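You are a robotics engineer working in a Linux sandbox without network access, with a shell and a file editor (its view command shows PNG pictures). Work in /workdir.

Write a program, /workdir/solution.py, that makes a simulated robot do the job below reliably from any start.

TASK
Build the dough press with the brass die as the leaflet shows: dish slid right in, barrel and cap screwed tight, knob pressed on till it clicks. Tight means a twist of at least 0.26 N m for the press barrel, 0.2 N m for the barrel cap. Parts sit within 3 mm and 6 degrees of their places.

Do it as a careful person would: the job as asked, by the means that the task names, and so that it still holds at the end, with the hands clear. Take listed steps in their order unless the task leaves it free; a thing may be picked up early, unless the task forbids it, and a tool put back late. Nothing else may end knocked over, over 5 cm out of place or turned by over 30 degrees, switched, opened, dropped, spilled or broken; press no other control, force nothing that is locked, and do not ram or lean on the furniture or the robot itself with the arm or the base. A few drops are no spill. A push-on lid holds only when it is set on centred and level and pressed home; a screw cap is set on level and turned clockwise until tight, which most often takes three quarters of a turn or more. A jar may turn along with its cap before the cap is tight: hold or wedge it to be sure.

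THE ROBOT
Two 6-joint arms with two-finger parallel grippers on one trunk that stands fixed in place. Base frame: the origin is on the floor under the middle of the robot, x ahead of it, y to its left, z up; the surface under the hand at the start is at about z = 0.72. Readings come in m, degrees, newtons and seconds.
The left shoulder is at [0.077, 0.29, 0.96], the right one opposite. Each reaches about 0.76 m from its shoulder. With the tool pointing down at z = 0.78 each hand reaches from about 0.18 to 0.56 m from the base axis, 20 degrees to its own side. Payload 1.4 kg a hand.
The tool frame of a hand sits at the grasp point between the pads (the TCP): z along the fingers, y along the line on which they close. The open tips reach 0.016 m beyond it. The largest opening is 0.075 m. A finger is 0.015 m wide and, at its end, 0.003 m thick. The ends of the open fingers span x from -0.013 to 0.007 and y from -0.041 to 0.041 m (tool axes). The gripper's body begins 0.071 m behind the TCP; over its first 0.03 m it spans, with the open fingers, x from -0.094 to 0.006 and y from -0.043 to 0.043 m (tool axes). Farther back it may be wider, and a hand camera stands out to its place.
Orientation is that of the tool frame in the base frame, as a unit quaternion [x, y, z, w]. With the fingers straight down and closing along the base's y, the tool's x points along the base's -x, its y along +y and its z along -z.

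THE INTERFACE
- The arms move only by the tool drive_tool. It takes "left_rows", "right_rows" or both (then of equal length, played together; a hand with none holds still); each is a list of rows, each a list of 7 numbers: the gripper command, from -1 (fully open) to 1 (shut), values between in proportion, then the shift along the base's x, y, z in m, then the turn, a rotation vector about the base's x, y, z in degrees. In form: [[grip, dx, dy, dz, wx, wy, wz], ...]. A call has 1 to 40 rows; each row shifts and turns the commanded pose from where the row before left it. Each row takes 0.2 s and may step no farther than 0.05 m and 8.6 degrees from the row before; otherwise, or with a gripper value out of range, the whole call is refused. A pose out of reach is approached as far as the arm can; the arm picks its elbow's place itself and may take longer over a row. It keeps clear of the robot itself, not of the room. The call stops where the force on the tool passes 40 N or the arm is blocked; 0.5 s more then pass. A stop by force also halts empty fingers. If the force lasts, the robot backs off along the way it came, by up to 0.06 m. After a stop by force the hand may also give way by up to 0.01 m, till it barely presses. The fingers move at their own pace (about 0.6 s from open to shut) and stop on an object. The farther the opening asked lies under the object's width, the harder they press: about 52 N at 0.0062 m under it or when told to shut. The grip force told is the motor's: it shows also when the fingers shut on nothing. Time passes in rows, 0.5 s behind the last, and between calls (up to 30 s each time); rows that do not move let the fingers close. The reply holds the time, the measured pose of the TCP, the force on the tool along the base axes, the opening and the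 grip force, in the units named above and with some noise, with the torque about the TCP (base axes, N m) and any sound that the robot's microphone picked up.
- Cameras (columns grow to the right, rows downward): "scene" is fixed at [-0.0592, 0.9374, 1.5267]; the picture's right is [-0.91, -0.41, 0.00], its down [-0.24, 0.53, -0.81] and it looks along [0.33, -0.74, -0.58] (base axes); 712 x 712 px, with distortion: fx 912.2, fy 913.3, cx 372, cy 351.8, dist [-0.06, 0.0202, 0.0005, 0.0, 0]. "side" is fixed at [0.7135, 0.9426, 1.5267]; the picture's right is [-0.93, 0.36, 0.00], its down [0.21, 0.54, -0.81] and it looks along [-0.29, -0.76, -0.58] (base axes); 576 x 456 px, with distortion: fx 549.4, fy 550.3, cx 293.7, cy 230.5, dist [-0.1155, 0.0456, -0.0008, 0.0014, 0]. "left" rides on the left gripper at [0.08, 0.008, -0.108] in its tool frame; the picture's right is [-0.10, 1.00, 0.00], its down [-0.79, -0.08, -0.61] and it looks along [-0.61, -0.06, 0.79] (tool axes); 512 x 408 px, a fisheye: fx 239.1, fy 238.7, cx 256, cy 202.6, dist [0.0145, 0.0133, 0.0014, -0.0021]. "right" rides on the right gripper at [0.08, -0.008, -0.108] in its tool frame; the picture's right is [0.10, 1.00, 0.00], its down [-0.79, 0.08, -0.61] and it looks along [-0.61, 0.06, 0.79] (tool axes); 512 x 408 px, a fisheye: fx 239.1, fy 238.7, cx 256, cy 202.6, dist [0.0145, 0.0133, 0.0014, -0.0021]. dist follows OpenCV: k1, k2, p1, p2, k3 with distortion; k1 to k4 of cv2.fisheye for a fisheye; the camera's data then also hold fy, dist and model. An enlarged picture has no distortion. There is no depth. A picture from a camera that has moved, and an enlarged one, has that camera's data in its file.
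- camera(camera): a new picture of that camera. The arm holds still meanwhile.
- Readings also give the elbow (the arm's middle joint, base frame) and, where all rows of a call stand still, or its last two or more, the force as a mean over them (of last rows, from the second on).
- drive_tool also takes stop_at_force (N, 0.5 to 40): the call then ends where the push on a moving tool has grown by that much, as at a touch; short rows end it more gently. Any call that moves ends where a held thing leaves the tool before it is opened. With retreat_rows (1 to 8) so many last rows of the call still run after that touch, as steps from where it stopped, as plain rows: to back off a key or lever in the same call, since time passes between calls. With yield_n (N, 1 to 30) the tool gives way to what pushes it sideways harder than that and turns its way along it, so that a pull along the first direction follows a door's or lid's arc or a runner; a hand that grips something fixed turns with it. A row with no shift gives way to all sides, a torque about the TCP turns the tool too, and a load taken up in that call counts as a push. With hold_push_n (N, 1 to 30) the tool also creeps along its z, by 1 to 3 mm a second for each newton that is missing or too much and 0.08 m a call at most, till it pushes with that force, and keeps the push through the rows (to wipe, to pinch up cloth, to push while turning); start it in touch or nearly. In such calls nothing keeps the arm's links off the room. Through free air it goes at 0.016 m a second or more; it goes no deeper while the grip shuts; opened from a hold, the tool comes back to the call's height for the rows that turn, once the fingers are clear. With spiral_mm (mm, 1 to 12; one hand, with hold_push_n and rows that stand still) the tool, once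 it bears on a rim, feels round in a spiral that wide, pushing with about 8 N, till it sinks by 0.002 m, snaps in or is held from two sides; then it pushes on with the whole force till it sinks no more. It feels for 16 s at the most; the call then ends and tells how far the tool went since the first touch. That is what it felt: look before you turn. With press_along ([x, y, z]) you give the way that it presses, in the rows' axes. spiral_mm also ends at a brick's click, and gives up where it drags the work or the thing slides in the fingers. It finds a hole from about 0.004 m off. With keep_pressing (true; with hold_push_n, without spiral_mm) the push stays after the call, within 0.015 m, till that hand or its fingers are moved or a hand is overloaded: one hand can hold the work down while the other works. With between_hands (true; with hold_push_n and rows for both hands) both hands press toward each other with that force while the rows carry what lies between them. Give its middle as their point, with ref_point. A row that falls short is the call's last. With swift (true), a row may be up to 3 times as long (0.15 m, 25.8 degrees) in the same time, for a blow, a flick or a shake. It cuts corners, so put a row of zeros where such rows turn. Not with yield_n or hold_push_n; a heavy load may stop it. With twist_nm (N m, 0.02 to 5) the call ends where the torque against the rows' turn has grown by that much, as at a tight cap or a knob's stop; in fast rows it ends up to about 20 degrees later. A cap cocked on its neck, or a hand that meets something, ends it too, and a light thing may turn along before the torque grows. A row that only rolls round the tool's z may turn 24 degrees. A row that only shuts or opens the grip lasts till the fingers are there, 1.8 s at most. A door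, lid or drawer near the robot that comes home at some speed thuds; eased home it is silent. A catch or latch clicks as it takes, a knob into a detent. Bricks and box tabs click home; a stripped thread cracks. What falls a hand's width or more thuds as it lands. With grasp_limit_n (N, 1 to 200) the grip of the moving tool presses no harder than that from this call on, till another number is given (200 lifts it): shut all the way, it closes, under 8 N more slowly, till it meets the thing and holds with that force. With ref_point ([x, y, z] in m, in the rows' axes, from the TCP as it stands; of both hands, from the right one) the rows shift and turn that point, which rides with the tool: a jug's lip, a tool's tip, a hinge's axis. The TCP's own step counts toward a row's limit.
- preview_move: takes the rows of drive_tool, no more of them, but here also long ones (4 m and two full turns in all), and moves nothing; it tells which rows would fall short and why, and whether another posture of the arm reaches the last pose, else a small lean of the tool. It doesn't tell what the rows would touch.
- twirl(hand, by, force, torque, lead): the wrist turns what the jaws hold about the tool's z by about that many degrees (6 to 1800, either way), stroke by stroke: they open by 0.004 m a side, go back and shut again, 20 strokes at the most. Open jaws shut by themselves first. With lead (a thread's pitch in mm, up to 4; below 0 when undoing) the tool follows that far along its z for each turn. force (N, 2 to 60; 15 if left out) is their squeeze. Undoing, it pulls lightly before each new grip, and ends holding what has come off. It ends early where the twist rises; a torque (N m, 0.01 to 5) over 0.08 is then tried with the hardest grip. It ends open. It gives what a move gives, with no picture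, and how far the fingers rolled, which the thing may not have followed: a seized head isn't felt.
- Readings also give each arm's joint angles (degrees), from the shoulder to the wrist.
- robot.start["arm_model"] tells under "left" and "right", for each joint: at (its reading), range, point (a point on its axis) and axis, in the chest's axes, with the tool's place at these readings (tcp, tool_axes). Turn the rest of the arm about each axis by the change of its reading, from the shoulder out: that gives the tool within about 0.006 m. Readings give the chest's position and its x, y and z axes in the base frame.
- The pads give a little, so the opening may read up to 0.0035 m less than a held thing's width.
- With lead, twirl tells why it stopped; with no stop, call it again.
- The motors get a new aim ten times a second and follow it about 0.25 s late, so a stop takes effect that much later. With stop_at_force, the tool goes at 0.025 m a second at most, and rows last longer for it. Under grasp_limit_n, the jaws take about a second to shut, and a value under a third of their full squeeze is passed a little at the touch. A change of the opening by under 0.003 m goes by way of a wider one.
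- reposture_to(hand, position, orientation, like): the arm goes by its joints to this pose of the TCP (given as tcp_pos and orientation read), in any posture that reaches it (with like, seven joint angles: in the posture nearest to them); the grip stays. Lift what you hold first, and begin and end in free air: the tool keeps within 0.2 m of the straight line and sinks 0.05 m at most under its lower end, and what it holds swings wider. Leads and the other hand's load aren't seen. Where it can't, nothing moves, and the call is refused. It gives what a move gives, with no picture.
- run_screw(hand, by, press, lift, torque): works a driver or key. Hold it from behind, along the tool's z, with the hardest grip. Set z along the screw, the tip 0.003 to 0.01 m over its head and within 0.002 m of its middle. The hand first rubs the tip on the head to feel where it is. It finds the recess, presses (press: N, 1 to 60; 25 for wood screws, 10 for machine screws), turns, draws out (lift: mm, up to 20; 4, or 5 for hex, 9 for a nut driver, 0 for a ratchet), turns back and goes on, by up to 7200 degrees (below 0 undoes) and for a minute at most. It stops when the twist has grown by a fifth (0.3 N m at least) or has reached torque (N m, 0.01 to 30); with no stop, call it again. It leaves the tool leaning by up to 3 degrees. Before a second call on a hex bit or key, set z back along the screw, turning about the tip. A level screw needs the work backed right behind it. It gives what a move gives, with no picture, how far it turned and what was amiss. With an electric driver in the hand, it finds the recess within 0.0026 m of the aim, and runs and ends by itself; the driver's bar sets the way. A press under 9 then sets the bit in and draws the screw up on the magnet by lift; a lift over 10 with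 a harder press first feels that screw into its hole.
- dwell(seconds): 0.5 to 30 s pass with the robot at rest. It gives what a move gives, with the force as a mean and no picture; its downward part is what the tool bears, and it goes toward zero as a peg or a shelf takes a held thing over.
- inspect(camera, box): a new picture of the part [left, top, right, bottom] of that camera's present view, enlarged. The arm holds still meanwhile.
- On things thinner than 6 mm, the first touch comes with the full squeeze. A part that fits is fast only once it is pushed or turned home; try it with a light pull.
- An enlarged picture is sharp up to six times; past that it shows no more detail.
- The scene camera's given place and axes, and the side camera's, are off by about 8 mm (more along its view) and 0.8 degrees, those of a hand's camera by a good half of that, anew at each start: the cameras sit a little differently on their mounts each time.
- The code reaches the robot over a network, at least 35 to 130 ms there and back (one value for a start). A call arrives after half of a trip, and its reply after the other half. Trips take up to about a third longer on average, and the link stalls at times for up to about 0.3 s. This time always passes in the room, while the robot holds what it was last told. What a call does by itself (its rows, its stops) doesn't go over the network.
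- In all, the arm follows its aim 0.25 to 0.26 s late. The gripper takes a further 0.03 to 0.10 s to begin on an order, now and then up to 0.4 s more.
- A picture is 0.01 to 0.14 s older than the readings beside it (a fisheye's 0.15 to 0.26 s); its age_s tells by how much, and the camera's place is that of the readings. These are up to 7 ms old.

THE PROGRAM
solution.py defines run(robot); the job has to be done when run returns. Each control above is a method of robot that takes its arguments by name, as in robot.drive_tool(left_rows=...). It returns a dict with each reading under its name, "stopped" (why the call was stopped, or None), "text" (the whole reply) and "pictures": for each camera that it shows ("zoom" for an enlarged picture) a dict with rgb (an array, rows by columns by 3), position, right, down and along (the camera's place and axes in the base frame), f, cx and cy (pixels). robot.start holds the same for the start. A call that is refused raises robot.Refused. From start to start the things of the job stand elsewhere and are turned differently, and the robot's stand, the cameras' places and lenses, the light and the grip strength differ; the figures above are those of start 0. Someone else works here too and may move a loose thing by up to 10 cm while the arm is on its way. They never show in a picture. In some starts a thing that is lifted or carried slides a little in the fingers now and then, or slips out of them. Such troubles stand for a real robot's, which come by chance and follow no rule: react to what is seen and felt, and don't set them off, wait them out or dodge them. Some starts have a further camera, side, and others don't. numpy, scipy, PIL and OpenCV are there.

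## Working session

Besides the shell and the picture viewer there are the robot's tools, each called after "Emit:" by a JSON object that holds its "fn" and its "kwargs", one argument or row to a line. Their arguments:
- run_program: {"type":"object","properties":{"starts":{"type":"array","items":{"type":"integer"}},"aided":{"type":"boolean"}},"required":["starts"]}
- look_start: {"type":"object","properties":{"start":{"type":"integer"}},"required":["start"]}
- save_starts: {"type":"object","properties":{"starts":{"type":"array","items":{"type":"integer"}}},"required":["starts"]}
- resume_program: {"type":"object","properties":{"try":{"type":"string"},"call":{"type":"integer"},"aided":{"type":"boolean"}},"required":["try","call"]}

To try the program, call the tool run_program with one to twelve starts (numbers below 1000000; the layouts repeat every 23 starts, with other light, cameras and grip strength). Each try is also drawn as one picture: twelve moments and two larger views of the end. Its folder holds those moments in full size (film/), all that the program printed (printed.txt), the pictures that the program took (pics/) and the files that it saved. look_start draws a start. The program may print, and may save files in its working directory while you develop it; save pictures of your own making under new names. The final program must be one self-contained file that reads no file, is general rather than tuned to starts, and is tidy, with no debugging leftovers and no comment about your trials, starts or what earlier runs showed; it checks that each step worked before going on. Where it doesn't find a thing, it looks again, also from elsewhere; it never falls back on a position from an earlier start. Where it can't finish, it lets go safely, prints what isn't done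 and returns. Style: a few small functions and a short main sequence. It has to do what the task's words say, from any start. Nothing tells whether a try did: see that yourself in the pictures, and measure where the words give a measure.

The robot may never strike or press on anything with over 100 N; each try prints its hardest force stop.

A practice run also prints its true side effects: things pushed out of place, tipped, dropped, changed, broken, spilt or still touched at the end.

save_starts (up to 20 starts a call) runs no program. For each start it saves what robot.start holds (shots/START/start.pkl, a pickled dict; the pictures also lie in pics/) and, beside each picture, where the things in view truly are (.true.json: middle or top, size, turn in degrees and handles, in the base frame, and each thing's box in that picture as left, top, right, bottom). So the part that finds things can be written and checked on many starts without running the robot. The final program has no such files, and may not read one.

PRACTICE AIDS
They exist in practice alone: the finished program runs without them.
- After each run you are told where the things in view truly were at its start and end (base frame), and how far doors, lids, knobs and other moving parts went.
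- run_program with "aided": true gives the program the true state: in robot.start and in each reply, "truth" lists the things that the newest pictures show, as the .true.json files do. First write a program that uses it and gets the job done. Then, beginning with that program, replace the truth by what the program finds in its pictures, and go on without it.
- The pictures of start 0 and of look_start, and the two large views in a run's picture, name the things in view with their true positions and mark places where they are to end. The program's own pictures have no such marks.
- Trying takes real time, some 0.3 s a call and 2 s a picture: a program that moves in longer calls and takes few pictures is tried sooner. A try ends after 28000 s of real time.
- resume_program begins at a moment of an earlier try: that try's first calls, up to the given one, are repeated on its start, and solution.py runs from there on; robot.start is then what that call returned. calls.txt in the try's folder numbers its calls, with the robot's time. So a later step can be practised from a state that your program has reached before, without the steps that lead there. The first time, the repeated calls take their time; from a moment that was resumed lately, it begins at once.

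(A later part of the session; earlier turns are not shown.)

Emit:
{"fn": "run_program", "kwargs": {
  "starts": [0,1,2,3,4,9],
  "aided": true
}}

```text
start 0: the program ran to its end; ended at 100 s after 76 calls; force stops 0; side effects: none; picture: runs/007_start0/film.png
truly, at the start (base frame, m): press stand middle [0.41, 0.062, 0.762], turned -89.0 degrees; catch dish middle [0.378, -0.179, 0.729], turned -71.0 degrees; stick die middle [0.332, 0.186, 0.726], turned -84.0 degrees; press gasket middle [0.314, 0.278, 0.734], turned -88.0 degrees; press plunger middle [0.485, -0.315, 0.787], turned 14.0 degrees; press barrel middle [0.429, 0.187, 0.774], turned 23.0 degrees; barrel cap middle [0.339, -0.072, 0.728], turned 1.0 degrees; palm knob middle [0.447, 0.324, 0.732], turned 130.0 degrees; gasket rest middle [0.314, 0.278, 0.726], turned -88.0 degrees; blue tray left inner wall middle [0.42, -0.388, 0.721], turned to 0.0 degrees (shut 90.0, open 0.0); noodle die middle [0.34, 0.345, 0.726], turned -90.0 degrees; blue tray left wall top middle [0.42, -0.415, 0.721], turned to 0.0 degrees (shut 90.0, open 0.0); blue tray left front ear middle [0.331, -0.441, 0.721], turned to 0.0 degrees (shut 90.0, open 0.0); blue tray left outer wall middle [0.42, -0.443, 0.721], turned to 0.0 degrees (shut 90.0, open 0.0); leaflet middle [0.659, 0.001, 0.853], turned -99.0 degrees; egg middle [0.707, -0.103, 1.076], turned 17.0 degrees
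truly, at the end (base frame, m): press stand middle [0.41, 0.062, 0.762], turned -89.0 degrees; catch dish middle [0.378, -0.179, 0.729], turned -71.0 degrees; stick die middle [0.332, 0.186, 0.726], turned -84.0 degrees; press gasket middle [0.314, 0.278, 0.734], turned -88.0 degrees; press plunger middle [0.485, -0.315, 0.787], turned 14.0 degrees; press barrel middle [0.429, 0.187, 0.774], turned 23.0 degrees; barrel cap middle [0.339, -0.072, 0.728], turned 1.0 degrees; palm knob middle [0.447, 0.324, 0.732], turned 130.0 degrees; blue tray left front ear middle [0.331, -0.441, 0.721], turned to 0.0 degrees (shut 90.0, open 0.0); noodle die middle [0.34, 0.345, 0.726], turned -90.0 degrees; gasket rest middle [0.314, 0.278, 0.726], turned -88.0 degrees; blue tray front wall middle [0.329, -0.57, 0.721], turned to 0.0 degrees (shut 90.0, open 0.0); blue tray left wall top middle [0.42, -0.415, 0.721], turned to 0.0 degrees (shut 90.0, open 0.0); blue tray left outer wall middle [0.42, -0.443, 0.721], turned to 0.0 degrees (shut 90.0, open 0.0); blue tray left inner wall middle [0.42, -0.388, 0.721], turned to 0.0 degrees (shut 90.0, open 0.0); blue tray middle [0.42, -0.57, 0.721], turned -90.0 degrees
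truly, parts that move: blue tray left inner wall turns from 90 (shut) to 0 (open) degrees: 0 at the start, 0 to 0 on the way, 0 at the end; blue tray left wall top turns from 90 (shut) to 0 (open) degrees: 0 at the start, 0 to 0 on the way, 0 at the end; blue tray left front ear turns from 90 (shut) to 0 (open) degrees: 0 at the start, 0 to 0 on the way, 0 at the end; blue tray left outer wall turns from 90 (shut) to 0 (open) degrees: 0 at the start, 0 to 0 on the way, 0 at the end; blue tray front wall turns from 90 (shut) to 0 (open) degrees: 0 at the start, 0 to 0 on the way, 0 at the end; blue tray left back ear turns from 90 (shut) to 0 (open) degrees: 0 at the start, 0 to 0 on the way, 0 at the end; blue tray right front ear turns from 90 (shut) to 0 (open) degrees: 0 at the start, 0 to 0 on the way, 0 at the end
e t 53.0 real 2.1 []
right cmd [0.3954 0.0033 0.9145] err mm [ 1.5 -1.6  1.4] rot [ 0.22 -0.48 -0.57] F [-1.5, -0.7, -0.1] [-0.02, -0.03, -0.02] None t 56.8 real 6.1 []
right cmd [ 0.3451 -0.1034  0.9924] err mm [-1.   1.1 -2.7] rot [0.03 0.47 0.34] F [-0.6, 0.3, -1.2] [-0.02, 0.01, 0.04] None t 59.5 real 5.2 []
right cmd [ 0.2564 -0.1192  0.8981] err mm [-0.9 -1.   0.3] rot [-0.12  0.03 -0.11] F [-0.8, -0.3, 0.4] [0.03, 0.03, -0.02] None t 61.7 real 3.2 []
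right cmd [0.2524 0.0092 0.9359] err mm [ 0.1 -0.7 -0.5] rot [ 0.42 -0.19  0.3 ] F [0.2, -1.1, -0.4] [0.02, 0.02, 0.02] None t 65.1 real 4.4 []
right cmd [ 0.3267 -0.1072  0.9424] err mm [-1.4 -0.6 -0.4] rot [-0.04 -0.12  0.12] F [-2.3, -0.8, -0.4] [-0.03, -0.01, -0.01] None t 69.0 real 6.8 []
right cmd [ 0.3439 -0.1083  0.904 ] err mm [-0.1  0.6 -1.7] rot [-0.01  0.24  0.15] F [1.0, 0.4, -0.9] [-0.01, 0.04, 0.06] None t 71.8 real 3.5 []
right cmd [ 0.4433 -0.1024  0.9556] err mm [-0.4  1.7 -0. ] rot [ 0.12 -0.26  0.14] F [-0.1, 0.9, 0.6] [-0.01, 0.01, 0.0] None t 74.0 real 2.6 []
right cmd [ 0.3106 -0.131   0.9786] err mm [ 1.5  0.7 -1.1] rot [ 0.36 -0.06  0.19] F [1.6, 0.3, 0.2] [0.02, 0.0, 0.03] None t 76.7 real 4.0 []
right cmd [0.2942 0.0424 0.9496] err mm [ 1.5 -0.7  1.7] rot [ 0.36 -0.23 -0.27] F [0.1, 0.4, -0.4] [-0.02, 0.0, 0.01] None t 79.5 real 4.4 []
right cmd [ 0.3015 -0.0072  0.934 ] err mm [ 0.5  1.6 -1. ] rot [-0.42 -0.03  0.13] F [1.1, 1.6, 0.7] [-0.02, -0.01, -0.05] None t 81.4 real 2.0 []
right cmd [0.2696 0.0587 0.9759] err mm [ 0.6 -0.4  0.3] rot [-0.01  0.09  0.43] F [0.0, -0.7, -0.4] [-0.03, -0.02, 0.05] None t 84.2 real 2.9 []
right cmd [ 0.3843 -0.1075  0.9818] err mm [ 0.3 -1.1 -1.8] rot [-0.12 -0.02 -0.16] F [0.5, 0.5, 0.3] [-0.02, -0.02, -0.02] None t 86.5 real 2.7 []
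right cmd [ 0.3059 -0.1216  0.9544] err mm [1.9 2.2 2.4] rot [ 0.73 -0.24 -0.12] F [0.9, 0.1, 1.1] [0.02, -0.01, -0.01] None t 89.5 real 3.5 []
right cmd [0.2774 0.0056 0.8957] err mm [0.5 1.1 2.9] rot [0.1  0.02 0.24] F [-0.7, 0.7, 0.3] [-0.03, 0.03, 0.03] None t 92.3 real 3.2 []
right cmd [ 0.4135 -0.077   0.9297] err mm [-0.2  0.3  0.6] rot [ 0.09 -0.52  0.06] F [-1.1, -1.0, -0.5] [-0.02, -0.05, -0.02] None t 94.4 real 2.2 []
right cmd [0.3358 0.0098 0.962 ] err mm [-0.9  0.6  0.2] rot [ 0.51 -0.35  0.45] F [-0.3, -0.5, -0.1] [-0.01, 0.03, 0.0] None t 96.4 real 2.3 []
right cmd [ 0.25 -0.42  0.98] err mm [-1.3 -1.   0. ] rot [-0.11 -0.34  0.11] F [-1.1, 0.2, 0.2] [-0.02, -0.02, -0.02] None t 99.7 real 3.7 []

start 1: the program ran to its end; ended at 93 s after 76 calls; force stops 0; side effects: none; picture: runs/007_start1/film.png
truly, at the start (base frame, m): press stand middle [0.489, 0.026, 0.762], turned 85.0 degrees; catch dish middle [0.495, -0.3, 0.729], turned -77.0 degrees; stick die middle [0.432, 0.138, 0.726], turned -20.0 degrees; press gasket middle [0.508, 0.229, 0.734], turned -96.0 degrees; press plunger middle [0.42, -0.09, 0.787], turned -95.0 degrees; press barrel middle [0.527, 0.142, 0.774], turned -97.0 degrees; barrel cap middle [0.445, -0.176, 0.728], turned -77.0 degrees; palm knob middle [0.687, 0.228, 0.732], turned 150.0 degrees; noodle die middle [0.44, 0.295, 0.726], turned -90.0 degrees; blue tray left inner wall middle [0.52, -0.438, 0.721], turned to 0.0 degrees (shut 90.0, open 0.0); blue tray left front ear middle [0.431, -0.491, 0.721], turned to 0.0 degrees (shut 90.0, open 0.0); blue tray left wall top middle [0.52, -0.465, 0.721], turned to 0.0 degrees (shut 90.0, open 0.0); gasket rest middle [0.508, 0.229, 0.726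], turned -96.0 degrees; blue tray left outer wall middle [0.52, -0.493, 0.721], turned to 0.0 degrees (shut 90.0, open 0.0); leaflet middle [0.755, -0.087, 0.853], turned -78.0 degrees
truly, at the end (base frame, m): press stand middle [0.489, 0.026, 0.762], turned 85.0 degrees; catch dish middle [0.495, -0.3, 0.729], turned -77.0 degrees; stick die middle [0.432, 0.138, 0.726], turned -20.0 degrees; press gasket middle [0.508, 0.229, 0.734], turned -96.0 degrees; press plunger middle [0.42, -0.09, 0.787], turned -95.0 degrees; press barrel middle [0.527, 0.142, 0.774], turned -97.0 degrees; barrel cap middle [0.445, -0.176, 0.728], turned -77.0 degrees; palm knob middle [0.687, 0.228, 0.732], turned 150.0 degrees; blue tray left front ear middle [0.431, -0.491, 0.721], turned to 0.0 degrees (shut 90.0, open 0.0); noodle die middle [0.44, 0.295, 0.726], turned -90.0 degrees; blue tray front wall middle [0.429, -0.62, 0.721], turned to 0.0 degrees (shut 90.0, open 0.0); blue tray left inner wall middle [0.52, -0.438, 0.721], turned to 0.0 degrees (shut 90.0, open 0.0); blue tray left wall top middle [0.52, -0.465, 0.721], turned to 0.0 degrees (shut 90.0, open 0.0); blue tray left outer wall middle [0.52, -0.493, 0.721], turned to 0.0 degrees (shut 90.0, open 0.0); gasket rest middle [0.508, 0.229, 0.726], turned -96.0 degrees; blue tray middle [0.52, -0.62, 0.721], turned -90.0 degrees
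truly, parts that move: blue tray left inner wall turns from 90 (shut) to 0 (open) degrees: 0 at the start, 0 to 0 on the way, 0 at the end; blue tray left front ear turns from 90 (shut) to 0 (open) degrees: 0 at the start, 0 to 0 on the way, 0 at the end; blue tray left wall top turns from 90 (shut) to 0 (open) degrees: 0 at the start, 0 to 0 on the way, 0 at the end; blue tray left outer wall turns from 90 (shut) to 0 (open) degrees: 0 at the start, 0 to 0 on the way, 0 at the end; blue tray front wall turns from 90 (shut) to 0 (open) degrees: 0 at the start, 0 to 0 on the way, 0 at the end
al 4.0 []
right cmd [0.3817 0.0308 0.9343] err mm [ 1.2 -1.4  2.4] rot [ 0.32  0.13 -0.43] F [-1.6, -2.6, -0.9] [0.04, 0.02, 0.0] None t 56.1 real 6.5 []
right cmd [ 0.4494 -0.0711  0.9551] err mm [-2.4  0.6 -0.7] rot [-0.09 -0.44  0.42] F [-2.4, -1.8, -1.2] [0.01, -0.03, 0.02] None t 58.8 real 3.8 []
right cmd [ 0.4253 -0.154   0.9345] err mm [-0.9  0.5 -1. ] rot [-0.08 -0.02 -0.17] F [1.4, 1.9, 0.4] [-0.04, -0.02, -0.01] None t 61.9 real 6.8 []
right cmd [ 0.3559 -0.0349  0.9676] err mm [ 1.3 -1.7 -1.7] rot [ 0.   -0.34 -0.01] F [1.3, 1.4, 0.5] [-0.04, 0.04, 0.01] None t 64.4 real 3.9 []
right cmd [ 0.4315 -0.1354  0.9011] err mm [ 0.1 -0.1  1.8] rot [ 0.07 -0.46 -0.5 ] F [0.3, 0.5, 0.0] [-0.01, 0.02, -0.05] None t 67.3 real 6.9 []
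right cmd [ 0.4904 -0.0697  0.9411] err mm [ 0.3 -3.  -2.2] rot [-0.03 -0.2  -0.49] F [-4.0, -1.4, -0.8] [0.02, -0.02, -0.05] None t 68.9 real 3.7 []
right cmd [ 0.4542 -0.0459  0.9388] err mm [ 2.3  0.6 -4.4] rot [0.01 0.12 0.22] F [1.2, 1.8, -0.2] [-0.01, 0.0, -0.01] None t 70.4 real 2.6 []
right cmd [ 0.4626 -0.0681  0.9362] err mm [ 1.3  0.2 -0.3] rot [ 0.39 -0.03 -0.54] F [-2.1, -0.7, -0.7] [-0.01, 0.01, 0.01] None t 72.1 real 3.4 []
right cmd [ 0.4668 -0.0534  0.9624] err mm [ 0.7  0.2 -1.9] rot [-0.3  -0.27  0.45] F [1.1, 0.9, 0.1] [0.01, -0.01, 0.0] None t 73.6 real 5.3 []
right cmd [0.3744 0.0673 0.9097] err mm [ 0.7  0.7 -0.1] rot [ 0.34 -0.19  0.06] F [-0.4, 0.1, 0.1] [0.0, 0.03, -0.02] None t 75.9 real 3.9 []
right cmd [ 0.3449 -0.0026  0.9814] err mm [ 1.4  0.7 -3.8] rot [-0.28 -0.05 -0.11] F [-0.6, -0.4, -0.6] [0.01, -0.04, -0.02] None t 78.2 real 3.5 []
right cmd [ 0.4307 -0.1425  0.9876] err mm [ 2.9 -1.7 -1.2] rot [-0.44 -0.08 -0.13] F [1.4, 0.5, -0.5] [-0.02, -0.02, 0.0] None t 80.2 real 4.4 []
right cmd [ 0.3489 -0.0293  1.0003] err mm [ 4.4 -1.4 -2.2] rot [ 0.21 -0.31 -0.58] F [-1.5, -0.7, -1.5] [-0.02, 0.0, -0.02] None t 82.5 real 3.0 []
right cmd [ 0.3598 -0.1018  0.9955] err mm [-0.2  1.6 -2.1] rot [-0.11  0.1   0.23] F [1.2, 0.2, -0.5] [0.02, 0.04, 0.03] None t 84.8 real 5.1 []
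right cmd [ 0.4088 -0.015   1.0018] err mm [ 0.7 -1.4 -0.6] rot [-0.04  0.05  0.05] F [-2.0, -1.1, -1.4] [0.01, 0.0, 0.02] None t 87.0 real 2.8 []
right cmd [ 0.4362 -0.1586  0.9729] err mm [ 1.8 -0.2  0.7] rot [ 0.13 -0.53 -0.04] F [-0.8, 0.6, 0.3] [-0.01, -0.03, 0.0] None t 89.9 real 3.5 []
right cmd [ 0.25 -0.42  0.98] err mm [ 0.2  0.5 -2.1] rot [-0.11 -0.23 -0.11] F [0.2, 0.7, 0.6] [0.01, 0.0, -0.02] None t 92.8 real 5.3 []

start 2: the program ran to its end; ended at 91 s after 76 calls; force stops 0; side effects: none; picture: runs/007_start2/film.png
truly, at the start (base frame, m): press stand middle [0.421, 0.004, 0.762], turned -103.0 degrees; catch dish middle [0.415, -0.295, 0.729], turned -90.0 degrees; stick die middle [0.366, 0.129, 0.726], turned -14.0 degrees; press gasket middle [0.352, 0.224, 0.734], turned -79.0 degrees; press plunger middle [0.425, -0.168, 0.787], turned -36.0 degrees; press barrel middle [0.447, 0.144, 0.774], turned -151.0 degrees; barrel cap middle [0.33, -0.192, 0.728], turned 126.0 degrees; palm knob middle [0.493, 0.277, 0.732], turned -153.0 degrees; gasket rest middle [0.352, 0.224, 0.726], turned -79.0 degrees; leaflet middle [0.625, -0.079, 0.853], turned -90.0 degrees; noodle die middle [0.34, 0.295, 0.726], turned -90.0 degrees; blue tray left inner wall middle [0.42, -0.438, 0.721], turned to 0.0 degrees (shut 90.0, open 0.0); blue tray left wall top middle [0.42, -0.465, 0.721], turned to 0.0 degrees (shut 90.0, open 0.0); egg middle [0.707, -0.153, 1.076], turned 17.0 degrees; side plate middle [0.715, -0.15, 1.06], turned 90.0 degrees; blue tray left front ear middle [0.331, -0.491, 0.721], turned to 0.0 degrees (shut 90.0, open 0.0)
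truly, at the end (base frame, m): press stand middle [0.421, 0.004, 0.762], turned -103.0 degrees; catch dish middle [0.415, -0.295, 0.729], turned -90.0 degrees; stick die middle [0.366, 0.129, 0.726], turned -14.0 degrees; press gasket middle [0.352, 0.224, 0.734], turned -79.0 degrees; press plunger middle [0.425, -0.168, 0.787], turned -36.0 degrees; press barrel middle [0.447, 0.144, 0.774], turned -151.0 degrees; barrel cap middle [0.33, -0.192, 0.728], turned 126.0 degrees; palm knob middle [0.493, 0.277, 0.732], turned -153.0 degrees; blue tray left front ear middle [0.331, -0.491, 0.721], turned to 0.0 degrees (shut 90.0, open 0.0); noodle die middle [0.34, 0.295, 0.726], turned -90.0 degrees; blue tray left inner wall middle [0.42, -0.438, 0.721], turned to 0.0 degrees (shut 90.0, open 0.0); blue tray left wall top middle [0.42, -0.465, 0.721], turned to 0.0 degrees (shut 90.0, open 0.0); blue tray left outer wall middle [0.42, -0.493, 0.721], turned to 0.0 degrees (shut 90.0, open 0.0); blue tray front wall middle [0.329, -0.62, 0.721], turned to 0.0 degrees (shut 90.0, open 0.0); gasket rest middle [0.352, 0.224, 0.726], turned -79.0 degrees; blue tray middle [0.42, -0.62, 0.721], turned -90.0 degrees
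truly, parts that move: blue tray left inner wall turns from 90 (shut) to 0 (open) degrees: 0 at the start, 0 to 0 on the way, 0 at the end; blue tray left wall top turns from 90 (shut) to 0 (open) degrees: 0 at the start, 0 to 0 on the way, 0 at the end; blue tray left front ear turns from 90 (shut) to 0 (open) degrees: 0 at the start, 0 to 0 on the way, 0 at the end; blue tray left outer wall turns from 90 (shut) to 0 (open) degrees: 0 at the start, 0 to 0 on the way, 0 at the end; blue tray front wall turns from 90 (shut) to 0 (open) degrees: 0 at the start, 0 to 0 on the way, 0 at the end; blue tray left back ear turns from 90 (shut) to 0 (open) degrees: 0 at the start, 0 to 0 on the way, 0 at the end
right cmd [ 0.3497 -0.1675  0.9761] err mm [-0.2  0.3  0.9] rot [-0.04 -0.1   0.16] F [0.9, -0.5, 0.8] [-0.04, 0.0, -0.01] None t 52.8 real 3.7 []
right cmd [ 0.274  -0.121   0.9484] err mm [-0.8 -1.5  0.7] rot [ 0.05  0.09 -0.15] F [0.4, -0.3, -0.3] [0.02, 0.02, 0.0] None t 54.8 real 2.7 []
right cmd [ 0.2855 -0.0343  0.9887] err mm [-0.2 -1.1 -1.4] rot [0.11 0.09 0.12] F [0.0, 0.3, 0.0] [-0.01, -0.01, 0.02] None t 57.9 real 6.0 []
right cmd [ 0.2911 -0.1617  0.9369] err mm [-0.8  1.9 -0.1] rot [-0.04 -0.01  0.04] F [-1.4, -1.3, -0.1] [0.04, -0.06, -0.04] None t 59.9 real 2.9 []
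right cmd [ 0.2994 -0.0896  0.9728] err mm [ 0.  -1.  -1.3] rot [ 0.07 -0.35 -0.25] F [-1.0, -0.3, -1.0] [0.02, -0.05, -0.01] None t 62.7 real 5.2 []
right cmd [ 0.3235 -0.0479  0.9417] err mm [-1.1  0.1 -1.4] rot [ 0.59  0.11 -0.01] F [-2.2, -1.7, -0.4] [0.0, 0.01, -0.01] None t 64.1 real 3.4 []
right cmd [ 0.3939 -0.1009  0.9326] err mm [-0.1 -0.  -2.6] rot [-0.44  0.29  0.04] F [1.6, 0.6, -0.6] [-0.02, 0.0, 0.02] None t 66.3 real 4.4 []
right cmd [ 0.388  -0.158   0.9383] err mm [-1.4  0.2 -0.1] rot [ 0.35 -0.27  0.12] F [-1.2, -0.2, -1.2] [0.06, 0.02, 0.03] None t 68.5 real 5.8 []
right cmd [ 0.3433 -0.0693  0.9259] err mm [-1.  -1.4 -0.1] rot [-0.13 -0.07 -0.43] F [-0.4, 0.0, 1.2] [-0.01, 0.0, -0.01] None t 71.5 real 5.4 []
right cmd [ 0.3872 -0.0129  0.9329] err mm [-0.7 -1.1  0.2] rot [ 0.37 -0.27  0.09] F [-1.0, 0.1, -1.1] [0.04, -0.02, 0.02] None t 75.1 real 5.7 []
right cmd [ 0.4307 -0.1087  0.9397] err mm [-1.6 -0.4 -2.6] rot [-0.32  0.15 -0.15] F [-0.4, 1.0, -0.3] [-0.02, -0.04, -0.01] None t 78.2 real 7.0 []
right cmd [ 0.4408 -0.0615  0.9046] err mm [-1.1 -0.3  3.2] rot [ 0.49 -0.14 -0.  ] F [0.7, -0.4, -0.4] [0.02, 0.03, 0.03] None t 79.8 real 3.1 []
right cmd [ 0.2659 -0.1514  0.9549] err mm [1.3 1.4 1.9] rot [ 0.19 -0.16  0.28] F [0.5, 0.5, 0.1] [0.05, -0.01, 0.03] None t 82.2 real 4.6 []
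right cmd [ 0.3927 -0.1236  0.9262] err mm [-2.4 -0.3  0.4] rot [-0.2  -0.27 -0.21] F [-1.9, -0.8, -1.1] [0.0, -0.02, -0.03] None t 84.8 real 4.0 []
right cmd [ 0.4434 -0.1593  0.9618] err mm [-2.5 -1.  -0.9] rot [-0.1  -0.08  0.09] F [-1.1, -1.7, 0.3] [0.02, 0.0, 0.04] None t 86.4 real 1.9 []
right cmd [ 0.3788 -0.1838  1.0003] err mm [ 0.3  0.8 -1.8] rot [-0.   -0.1  -0.23] F [0.7, 0.0, 0.4] [0.01, -0.01, -0.01] None t 88.2 real 2.5 []
right cmd [ 0.25 -0.42  0.98] err mm [-1.9  1.   1. ] rot [-0.23 -0.34  0.  ] F [-0.3, 0.5, -1.2] [-0.01, -0.06, -0.05] None t 91.2 real 4.5 []

start 3: the program ran to its end; ended at 98 s after 76 calls; force stops 0; side effects: none; picture: runs/007_start3/film.png
truly, at the start (base frame, m): press stand middle [0.457, 0.019, 0.762], turned 4.0 degrees; catch dish middle [0.376, -0.319, 0.729], turned -55.0 degrees; stick die middle [0.325, 0.117, 0.726], turned 149.0 degrees; press gasket middle [0.327, 0.21, 0.734], turned -56.0 degrees; press plunger middle [0.338, 0.024, 0.787], turned 117.0 degrees; press barrel middle [0.491, 0.17, 0.774], turned 72.0 degrees; barrel cap middle [0.395, -0.128, 0.728], turned 7.0 degrees; palm knob middle [0.448, 0.277, 0.732], turned 71.0 degrees; gasket rest middle [0.327, 0.21, 0.726], turned -56.0 degrees; noodle die middle [0.34, 0.295, 0.726], turned -90.0 degrees; leaflet middle [0.671, -0.061, 0.853], turned -84.0 degrees; blue tray left inner wall middle [0.42, -0.438, 0.721], turned to 0.0 degrees (shut 90.0, open 0.0); egg middle [0.707, -0.153, 1.076], turned 17.0 degrees; side plate middle [0.715, -0.15, 1.06], turned 90.0 degrees; blue tray left wall top middle [0.42, -0.465, 0.721], turned to 0.0 degrees (shut 90.0, open 0.0); trivet middle [0.73, 0.22, 1.059],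 turned 90.0 degrees
truly, at the end (base frame, m): press stand middle [0.457, 0.019, 0.762], turned 4.0 degrees; catch dish middle [0.376, -0.319, 0.729], turned -55.0 degrees; stick die middle [0.325, 0.117, 0.726], turned 149.0 degrees; press gasket middle [0.327, 0.21, 0.734], turned -56.0 degrees; press plunger middle [0.338, 0.024, 0.787], turned 117.0 degrees; press barrel middle [0.491, 0.17, 0.774], turned 72.0 degrees; barrel cap middle [0.395, -0.128, 0.728], turned 7.0 degrees; palm knob middle [0.448, 0.277, 0.732], turned 71.0 degrees; blue tray left front ear middle [0.331, -0.491, 0.721], turned to 0.0 degrees (shut 90.0, open 0.0); noodle die middle [0.34, 0.295, 0.726], turned -90.0 degrees; blue tray left inner wall middle [0.42, -0.438, 0.721], turned to 0.0 degrees (shut 90.0, open 0.0); blue tray left wall top middle [0.42, -0.465, 0.721], turned to 0.0 degrees (shut 90.0, open 0.0); blue tray left outer wall middle [0.42, -0.493, 0.721], turned to 0.0 degrees (shut 90.0, open 0.0); blue tray front wall middle [0.329, -0.62, 0.721], turned to 0.0 degrees (shut 90.0, open 0.0); gasket rest middle [0.327, 0.21, 0.726], turned -56.0 degrees; blue tray middle [0.42, -0.62, 0.721], turned -90.0 degrees
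truly, parts that move: blue tray left inner wall turns from 90 (shut) to 0 (open) degrees: 0 at the start, 0 to 0 on the way, 0 at the end; blue tray left wall top turns from 90 (shut) to 0 (open) degrees: 0 at the start, 0 to 0 on the way, 0 at the end; blue tray left front ear turns from 90 (shut) to 0 (open) degrees: 0 at the start, 0 to 0 on the way, 0 at the end; blue tray left outer wall turns from 90 (shut) to 0 (open) degrees: 0 at the start, 0 to 0 on the way, 0 at the end; blue tray front wall turns from 90 (shut) to 0 (open) degrees: 0 at the start, 0 to 0 on the way, 0 at the end; blue tray left back ear turns from 90 (shut) to 0 (open) degrees: 0 at the start, 0 to 0 on the way, 0 at the end
 real 3.0 []
right cmd [ 0.3453 -0.1544  0.9926] err mm [-2.1 -1.1 -3.2] rot [-0.39  0.28 -0.64] F [0.0, 0.8, -0.1] [-0.07, 0.04, -0.04] None t 57.2 real 6.1 []
right cmd [ 0.3149 -0.0481  0.9675] err mm [-0.1 -0.2  0.7] rot [0.12 0.06 0.1 ] F [-0.8, -0.9, -0.1] [0.01, -0.05, 0.02] None t 60.4 real 7.4 []
right cmd [0.3206 0.0574 0.9391] err mm [-1.5  2.4  1.6] rot [ 0.1   0.34 -0.11] F [0.0, -2.1, -0.5] [0.02, -0.01, -0.03] None t 62.0 real 3.4 []
right cmd [0.3254 0.0382 0.893 ] err mm [-1.3  2.  -2.6] rot [-0.05  0.41 -0.5 ] F [1.8, 1.2, 0.5] [0.02, 0.02, -0.03] None t 63.9 real 3.6 []
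right cmd [0.3636 0.0562 0.8992] err mm [-2.1  1.2  0.2] rot [ 0.27 -0.24  0.35] F [-1.0, -1.0, -0.9] [0.0, -0.03, -0.01] None t 66.3 real 4.6 []
right cmd [0.3249 0.083  0.981 ] err mm [-2.2  4.7 -4.4] rot [-0.18  0.31 -0.22] F [0.2, 1.9, 1.1] [0.02, 0.05, -0.02] None t 68.1 real 3.0 []
right cmd [ 0.4005 -0.0727  0.9401] err mm [-2.3  2.1 -1.6] rot [-0.22 -0.51 -0.25] F [-0.9, 0.0, 0.4] [0.01, -0.03, -0.04] None t 71.1 real 5.9 []
right cmd [ 0.3617 -0.0869  0.9207] err mm [-0.1  2.2 -1.3] rot [0.14 0.14 0.23] F [0.1, 0.5, -0.6] [0.05, 0.01, -0.01] None t 74.5 real 5.9 []
right cmd [ 0.3487 -0.0311  0.9388] err mm [ 0.3 -0.8 -0.5] rot [-0.08 -0.43 -0.47] F [-0.9, -0.4, -0.9] [0.02, -0.05, -0.02] None t 77.9 real 4.6 []
right cmd [ 0.3326 -0.011   0.952 ] err mm [-0.7  0.9 -2.1] rot [-0.01  0.44  0.07] F [0.9, 1.4, -0.8] [-0.01, 0.02, 0.01] None t 80.5 real 4.3 []
right cmd [ 0.3585 -0.083   0.9664] err mm [-1.8  1.1  0.1] rot [-0.19 -0.15 -0.08] F [-2.1, -0.6, -1.3] [0.03, -0.04, -0.01] None t 83.6 real 4.7 []
right cmd [ 0.3439 -0.0068  0.9151] err mm [ 0.2 -0.5 -1.7] rot [-0.27  0.15  0.21] F [-0.1, 0.3, -0.1] [0.0, 0.04, -0.01] None t 85.8 real 3.7 []
right cmd [ 0.4119 -0.1144  0.9069] err mm [-0.4  1.6  1.3] rot [-0.16 -0.17 -0.13] F [-0.8, -0.6, 0.2] [0.03, 0.0, -0.01] None t 87.7 real 3.5 []
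right cmd [ 0.3012 -0.1255  0.994 ] err mm [-1.8  0.8 -1.7] rot [-0.04  0.08  0.03] F [-0.2, -0.9, -0.9] [0.03, -0.01, 0.02] None t 90.7 real 5.6 []
right cmd [ 0.3476 -0.085   0.923 ] err mm [-0.7 -0.8 -0.2] rot [-0.14  0.15 -0.09] F [-1.0, -0.9, 0.3] [0.02, 0.02, -0.01] None t 93.3 real 4.4 []
right cmd [ 0.3655 -0.0461  0.9396] err mm [-1.6  1.6 -0.6] rot [0.12 0.19 0.3 ] F [-0.1, -0.9, 0.0] [0.0, -0.06, 0.0] None t 95.3 real 3.6 []
right cmd [ 0.25 -0.42  0.98] err mm [-0.9  4.6 -2.4] rot [ 0.23  0.   -0.11] F [-0.6, 0.1, -0.7] [0.0, -0.01, -0.02] None t 98.4 real 5.4 []

start 4: the program ran to its end; ended at 82 s after 76 calls; force stops 0; side effects: none; picture: runs/007_start4/film.png
truly, at the start (base frame, m): press stand middle [0.56, -0.03, 0.762], turned -90.0 degrees; catch dish middle [0.578, -0.276, 0.729], turned 124.0 degrees; stick die middle [0.475, 0.088, 0.726], turned -36.0 degrees; press gasket middle [0.564, 0.192, 0.734], turned -84.0 degrees; press plunger middle [0.465, -0.36, 0.787], turned -109.0 degrees; press barrel middle [0.633, 0.093, 0.774], turned -59.0 degrees; barrel cap middle [0.469, -0.158, 0.728], turned -71.0 degrees; palm knob middle [0.556, 0.289, 0.732], turned -92.0 degrees; noodle die middle [0.49, 0.245, 0.726], turned -90.0 degrees; gasket rest middle [0.564, 0.192, 0.726], turned -84.0 degrees
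truly, at the end (base frame, m): press stand middle [0.56, -0.03, 0.762], turned -90.0 degrees; catch dish middle [0.578, -0.276, 0.729], turned 124.0 degrees; stick die middle [0.475, 0.088, 0.726], turned -36.0 degrees; press gasket middle [0.564, 0.192, 0.734], turned -84.0 degrees; press plunger middle [0.465, -0.36, 0.787], turned -109.0 degrees; press barrel middle [0.633, 0.093, 0.774], turned -59.0 degrees; barrel cap middle [0.469, -0.158, 0.728], turned -71.0 degrees; palm knob middle [0.556, 0.289, 0.732], turned -92.0 degrees; blue tray left front ear middle [0.481, -0.541, 0.721], turned to 0.0 degrees (shut 90.0, open 0.0); noodle die middle [0.49, 0.245, 0.726], turned -90.0 degrees; blue tray left inner wall middle [0.57, -0.488, 0.721], turned to 0.0 degrees (shut 90.0, open 0.0); blue tray left wall top middle [0.57, -0.515, 0.721], turned to 0.0 degrees (shut 90.0, open 0.0); blue tray front wall middle [0.479, -0.67, 0.721], turned to 0.0 degrees (shut 90.0, open 0.0); blue tray left outer wall middle [0.57, -0.543, 0.721], turned to 0.0 degrees (shut 90.0, open 0.0)
truly, parts that move: blue tray left front ear turns from 90 (shut) to 0 (open) degrees: 0 at the start, 0 to 0 on the way, 0 at the end; blue tray left inner wall turns from 90 (shut) to 0 (open) degrees: 0 at the start, 0 to 0 on the way, 0 at the end; blue tray left wall top turns from 90 (shut) to 0 (open) degrees: 0 at the start, 0 to 0 on the way, 0 at the end; blue tray front wall turns from 90 (shut) to 0 (open) degrees: 0 at the start, 0 to 0 on the way, 0 at the end; blue tray left outer wall turns from 90 (shut) to 0 (open) degrees: 0 at the start, 0 to 0 on the way, 0 at the end
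45.8 real 3.1 []
right cmd [ 0.5    -0.1297  0.9873] err mm [-1.2 -2.6  0.3] rot [-0.16  0.14 -0.63] F [-2.5, 0.1, -2.0] [0.02, 0.0, -0.02] None t 48.8 real 4.5 []
right cmd [ 0.5008 -0.1823  0.8945] err mm [0.9 1.4 3.7] rot [-0.07 -0.56  0.39] F [-0.9, 0.4, 0.6] [-0.02, 0.04, 0.01] None t 50.5 real 3.0 []
right cmd [ 0.4898 -0.0732  0.9415] err mm [ 1.1 -1.9  1.6] rot [ 0.05 -0.45 -0.51] F [1.0, 0.7, -0.5] [-0.01, 0.01, -0.03] None t 53.0 real 5.5 []
right cmd [0.4642 0.0347 0.9477] err mm [ 0.  -1.   1.9] rot [ 0.14 -0.13 -0.06] F [-1.7, -1.7, -0.7] [0.01, -0.03, 0.04] None t 56.5 real 5.3 []
right cmd [ 0.4327 -0.0122  0.9183] err mm [ 0.1 -0.6 -0.8] rot [-0.34 -0.12  0.09] F [0.6, 1.2, 1.0] [-0.02, 0.02, 0.01] None t 57.9 real 2.3 []
right cmd [ 0.4523 -0.175   0.9722] err mm [ 0.5 -1.4 -2.4] rot [-0.32  0.17 -0.6 ] F [0.1, 0.1, 0.3] [0.01, -0.06, -0.03] None t 59.9 real 4.0 []
right cmd [ 0.4516 -0.084   0.8996] err mm [ 1.6 -1.1  2.3] rot [0.13 0.12 0.12] F [0.4, -0.6, 0.5] [-0.01, -0.02, 0.01] None t 61.5 real 2.9 []
right cmd [ 0.4041 -0.0717  0.9849] err mm [-0.2 -1.4  0.7] rot [0.14 0.35 0.04] F [-0.7, -0.7, -0.3] [-0.01, 0.0, 0.03] None t 63.1 real 4.0 []
right cmd [ 0.5401 -0.1891  0.9785] err mm [-0.7 -1.2  1.6] rot [-0.41  0.14 -0.28] F [-0.7, -0.1, 0.7] [0.02, 0.01, -0.02] None t 65.3 real 4.1 []
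right cmd [ 0.5043 -0.1248  0.9257] err mm [ 0.8 -2.   2.2] rot [ 0.3  -0.55  0.01] F [-0.7, -0.9, -0.8] [-0.01, -0.05, 0.03] None t 67.7 real 5.0 []
right cmd [ 0.5031 -0.0737  0.9451] err mm [-0.3 -2.1  2.9] rot [ 0.28 -0.06  0.21] F [1.1, 0.9, 0.7] [-0.01, 0.03, 0.0] None t 69.5 real 2.2 []
right cmd [0.4612 0.0035 0.9554] err mm [-0.5 -0.6 -2.3] rot [-0.01  0.44  0.02] F [1.0, 1.1, 0.7] [0.02, -0.01, -0.01] None t 71.2 real 1.9 []
right cmd [ 0.4351 -0.0109  0.9507] err mm [ 1.  -0.7 -2.1] rot [0.11 0.47 0.33] F [1.7, 1.1, -1.4] [0.01, 0.01, 0.06] None t 72.8 real 2.6 []
right cmd [ 0.4714 -0.0237  0.9855] err mm [ 1.3 -0.2  4. ] rot [ 0.21 -0.78 -0.31] F [2.9, 2.6, 2.0] [-0.04, -0.01, -0.01] None t 74.3 real 3.1 []
right cmd [ 0.4685 -0.1347  0.9169] err mm [-0.7 -0.7 -2.9] rot [-0.03  0.48 -0.48] F [1.1, 1.2, -0.3] [-0.04, 0.01, -0.03] None t 76.5 real 2.5 []
right cmd [ 0.4773 -0.0588  0.9228] err mm [ 0.7 -1.2  3.3] rot [ 0.15  0.01 -0.46] F [1.8, 0.2, -0.3] [-0.02, 0.0, 0.0] None t 78.9 real 2.6 []
right cmd [ 0.25 -0.42  0.98] err mm [-0.3 -0.3 -1.8] rot [ 0.34  0.34 -0.23] F [-0.6, 0.9, -1.6] [-0.02, -0.04, -0.02] None t 82.1 real 3.8 []

start 9: the program ran to its end; ended at 92 s after 76 calls; force stops 0; side effects: none; picture: runs/007_start9/film.png
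truly, at the start (base frame, m): press stand middle [0.434, -0.054, 0.762], turned -89.0 degrees; catch dish middle [0.374, -0.307, 0.729], turned -99.0 degrees; stick die middle [0.291, -0.024, 0.726], turned 5.0 degrees; press gasket middle [0.321, 0.168, 0.734], turned -76.0 degrees; press plunger middle [0.499, -0.332, 0.787], turned 75.0 degrees; press barrel middle [0.436, 0.08, 0.774], turned 4.0 degrees; barrel cap middle [0.464, -0.205, 0.728], turned -124.0 degrees; palm knob middle [0.436, 0.224, 0.732], turned 155.0 degrees; noodle die middle [0.34, 0.245, 0.726], turned -90.0 degrees; gasket rest middle [0.321, 0.168, 0.726], turned -76.0 degrees; blue tray left inner wall middle [0.42, -0.488, 0.721], turned to 0.0 degrees (shut 90.0, open 0.0); blue tray left front ear middle [0.331, -0.541, 0.721], turned to 0.0 degrees (shut 90.0, open 0.0); blue tray left wall top middle [0.42, -0.515, 0.721], turned to 0.0 degrees (shut 90.0, open 0.0); blue tray left outer wall middle [0.42, -0.543, 0.721], turned to 0.0 degrees (shut 90.0, open 0.0); egg middle [0.707, -0.203, 1.076], turned 17.0 degrees; side plate middle [0.715, -0.2, 1.06], turned 90.0 degrees
truly, at the end (base frame, m): press stand middle [0.434, -0.054, 0.762], turned -89.0 degrees; catch dish middle [0.374, -0.307, 0.729], turned -99.0 degrees; stick die middle [0.291, -0.024, 0.726], turned 5.0 degrees; press gasket middle [0.321, 0.168, 0.734], turned -76.0 degrees; press plunger middle [0.499, -0.332, 0.787], turned 75.0 degrees; press barrel middle [0.436, 0.08, 0.774], turned 4.0 degrees; barrel cap middle [0.464, -0.205, 0.728], turned -124.0 degrees; palm knob middle [0.436, 0.224, 0.732], turned 155.0 degrees; blue tray left front ear middle [0.331, -0.541, 0.721], turned to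 0.0 degrees (shut 90.0, open 0.0); blue tray left inner wall middle [0.42, -0.488, 0.721], turned to 0.0 degrees (shut 90.0, open 0.0); noodle die middle [0.34, 0.245, 0.726], turned -90.0 degrees; blue tray left wall top middle [0.42, -0.515, 0.721], turned to 0.0 degrees (shut 90.0, open 0.0); blue tray left outer wall middle [0.42, -0.543, 0.721], turned to 0.0 degrees (shut 90.0, open 0.0); gasket rest middle [0.321, 0.168, 0.726], turned -76.0 degrees; blue tray front wall middle [0.329, -0.67, 0.721], turned to 0.0 degrees (shut 90.0, open 0.0); blue tray left back ear middle [0.509, -0.541, 0.721], turned to 0.0 degrees (shut 90.0, open 0.0)
truly, parts that move: blue tray left inner wall turns from 90 (shut) to 0 (open) degrees: 0 at the start, 0 to 0 on the way, 0 at the end; blue tray left front ear turns from 90 (shut) to 0 (open) degrees: 0 at the start, 0 to 0 on the way, 0 at the end; blue tray left wall top turns from 90 (shut) to 0 (open) degrees: 0 at the start, 0 to 0 on the way, 0 at the end; blue tray left outer wall turns from 90 (shut) to 0 (open) degrees: 0 at the start, 0 to 0 on the way, 0 at the end; blue tray front wall turns from 90 (shut) to 0 (open) degrees: 0 at the start, 0 to 0 on the way, 0 at the end; blue tray left back ear turns from 90 (shut) to 0 (open) degrees: 0 at the start, 0 to 0 on the way, 0 at the end
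3.7 real 3.6 []
right cmd [ 0.3766 -0.1512  0.9845] err mm [-0.7 -2.2  1.5] rot [-0.39 -0.03 -0.24] F [-1.3, 0.0, -0.1] [0.02, -0.01, -0.07] None t 56.4 real 5.4 []
right cmd [ 0.388  -0.1873  0.9395] err mm [0.5 0.4 2.8] rot [ 0.04 -0.26 -0.14] F [-0.4, 0.0, 0.7] [-0.03, 0.05, 0.02] None t 57.8 real 2.7 []
right cmd [ 0.4563 -0.1904  0.9087] err mm [-0.7  1.3  3. ] rot [-0.3  -0.44  0.1 ] F [0.9, 0.4, -1.3] [0.01, -0.01, 0.02] None t 59.4 real 2.1 []
right cmd [ 0.2934 -0.1394  0.9481] err mm [1.5 0.5 1.2] rot [ 0.39 -0.34  0.04] F [0.7, -0.5, 1.2] [0.03, 0.02, -0.01] None t 61.5 real 5.1 []
right cmd [0.3414 0.0777 0.9642] err mm [-1.1 -2.7  2.4] rot [ 0.02 -0.08  0.11] F [-0.7, -2.4, -1.6] [0.02, 0.0, -0.03] None t 64.3 real 4.8 []
right cmd [ 0.4085 -0.0613  0.9445] err mm [-0.2  0.8 -0.9] rot [-0.13 -0.14 -0.04] F [0.2, 0.6, 0.3] [-0.02, -0.04, -0.01] None t 67.3 real 7.3 []
right cmd [ 0.2869 -0.1829  0.9528] err mm [1.6 1.9 0.6] rot [ 0.09 -0.11  0.18] F [1.5, 0.0, 0.3] [-0.01, -0.02, 0.03] None t 70.7 real 6.9 []
right cmd [ 0.3443 -0.0712  0.8922] err mm [ 0.4 -1.2  2.9] rot [-0.1  -0.2  -0.58] F [0.2, 0.4, 0.2] [-0.02, 0.0, 0.01] None t 73.2 real 3.8 []
right cmd [ 0.3083 -0.0971  0.9956] err mm [0.2 0.4 1.1] rot [-0.38 -0.24  0.06] F [-1.2, -1.0, -1.0] [0.01, -0.05, -0.03] None t 74.8 real 3.0 []
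right cmd [ 0.2798 -0.0497  0.9159] err mm [0.9 1.6 0.8] rot [-0.18  0.38  0.19] F [0.0, 0.4, 1.2] [-0.01, 0.02, 0.02] None t 76.6 real 2.3 []
right cmd [ 0.4167 -0.1087  0.9139] err mm [-0.9  0.6  0.1] rot [ 0.07 -0.32 -0.08] F [-1.2, -0.3, 0.1] [-0.03, 0.01, -0.01] None t 79.1 real 3.8 []
right cmd [ 0.4583 -0.0939  0.9817] err mm [ 0.9 -0.   3.8] rot [ 0.51 -0.54 -0.27] F [-0.5, -1.0, 1.1] [0.0, 0.02, -0.01] None t 80.7 real 3.8 []
right cmd [ 0.3149 -0.1194  0.994 ] err mm [3.8 1.7 0.6] rot [ 0.36 -0.04  0.24] F [1.5, 0.2, -0.5] [0.02, 0.0, 0.02] None t 83.3 real 6.1 []
right cmd [ 0.4645 -0.149   0.9828] err mm [-0.3  0.4  0. ] rot [-0.26 -0.06  0.03] F [-1.0, -1.2, -0.4] [-0.05, -0.04, 0.0] None t 86.0 real 3.4 []
right cmd [ 0.4215 -0.1863  0.9438] err mm [ 1.   0.6 -0.3] rot [-0.39  0.05  0.04] F [1.3, -0.2, -0.1] [-0.03, -0.01, -0.02] None t 87.4 real 1.8 []
right cmd [ 0.3367 -0.1126  0.9396] err mm [ 1.4  0.9 -1. ] rot [ 0.13 -0.34  0.3 ] F [-0.5, -0.4, -0.9] [0.02, 0.02, -0.02] None t 89.0 real 3.2 []
right cmd [ 0.25 -0.42  0.98] err mm [ 0.2  1.4 -0.7] rot [-0.11 -0.34  0.  ] F [-1.0, 0.0, -0.6] [-0.03, 0.0, -0.02] None t 92.0 real 5.6 []
```

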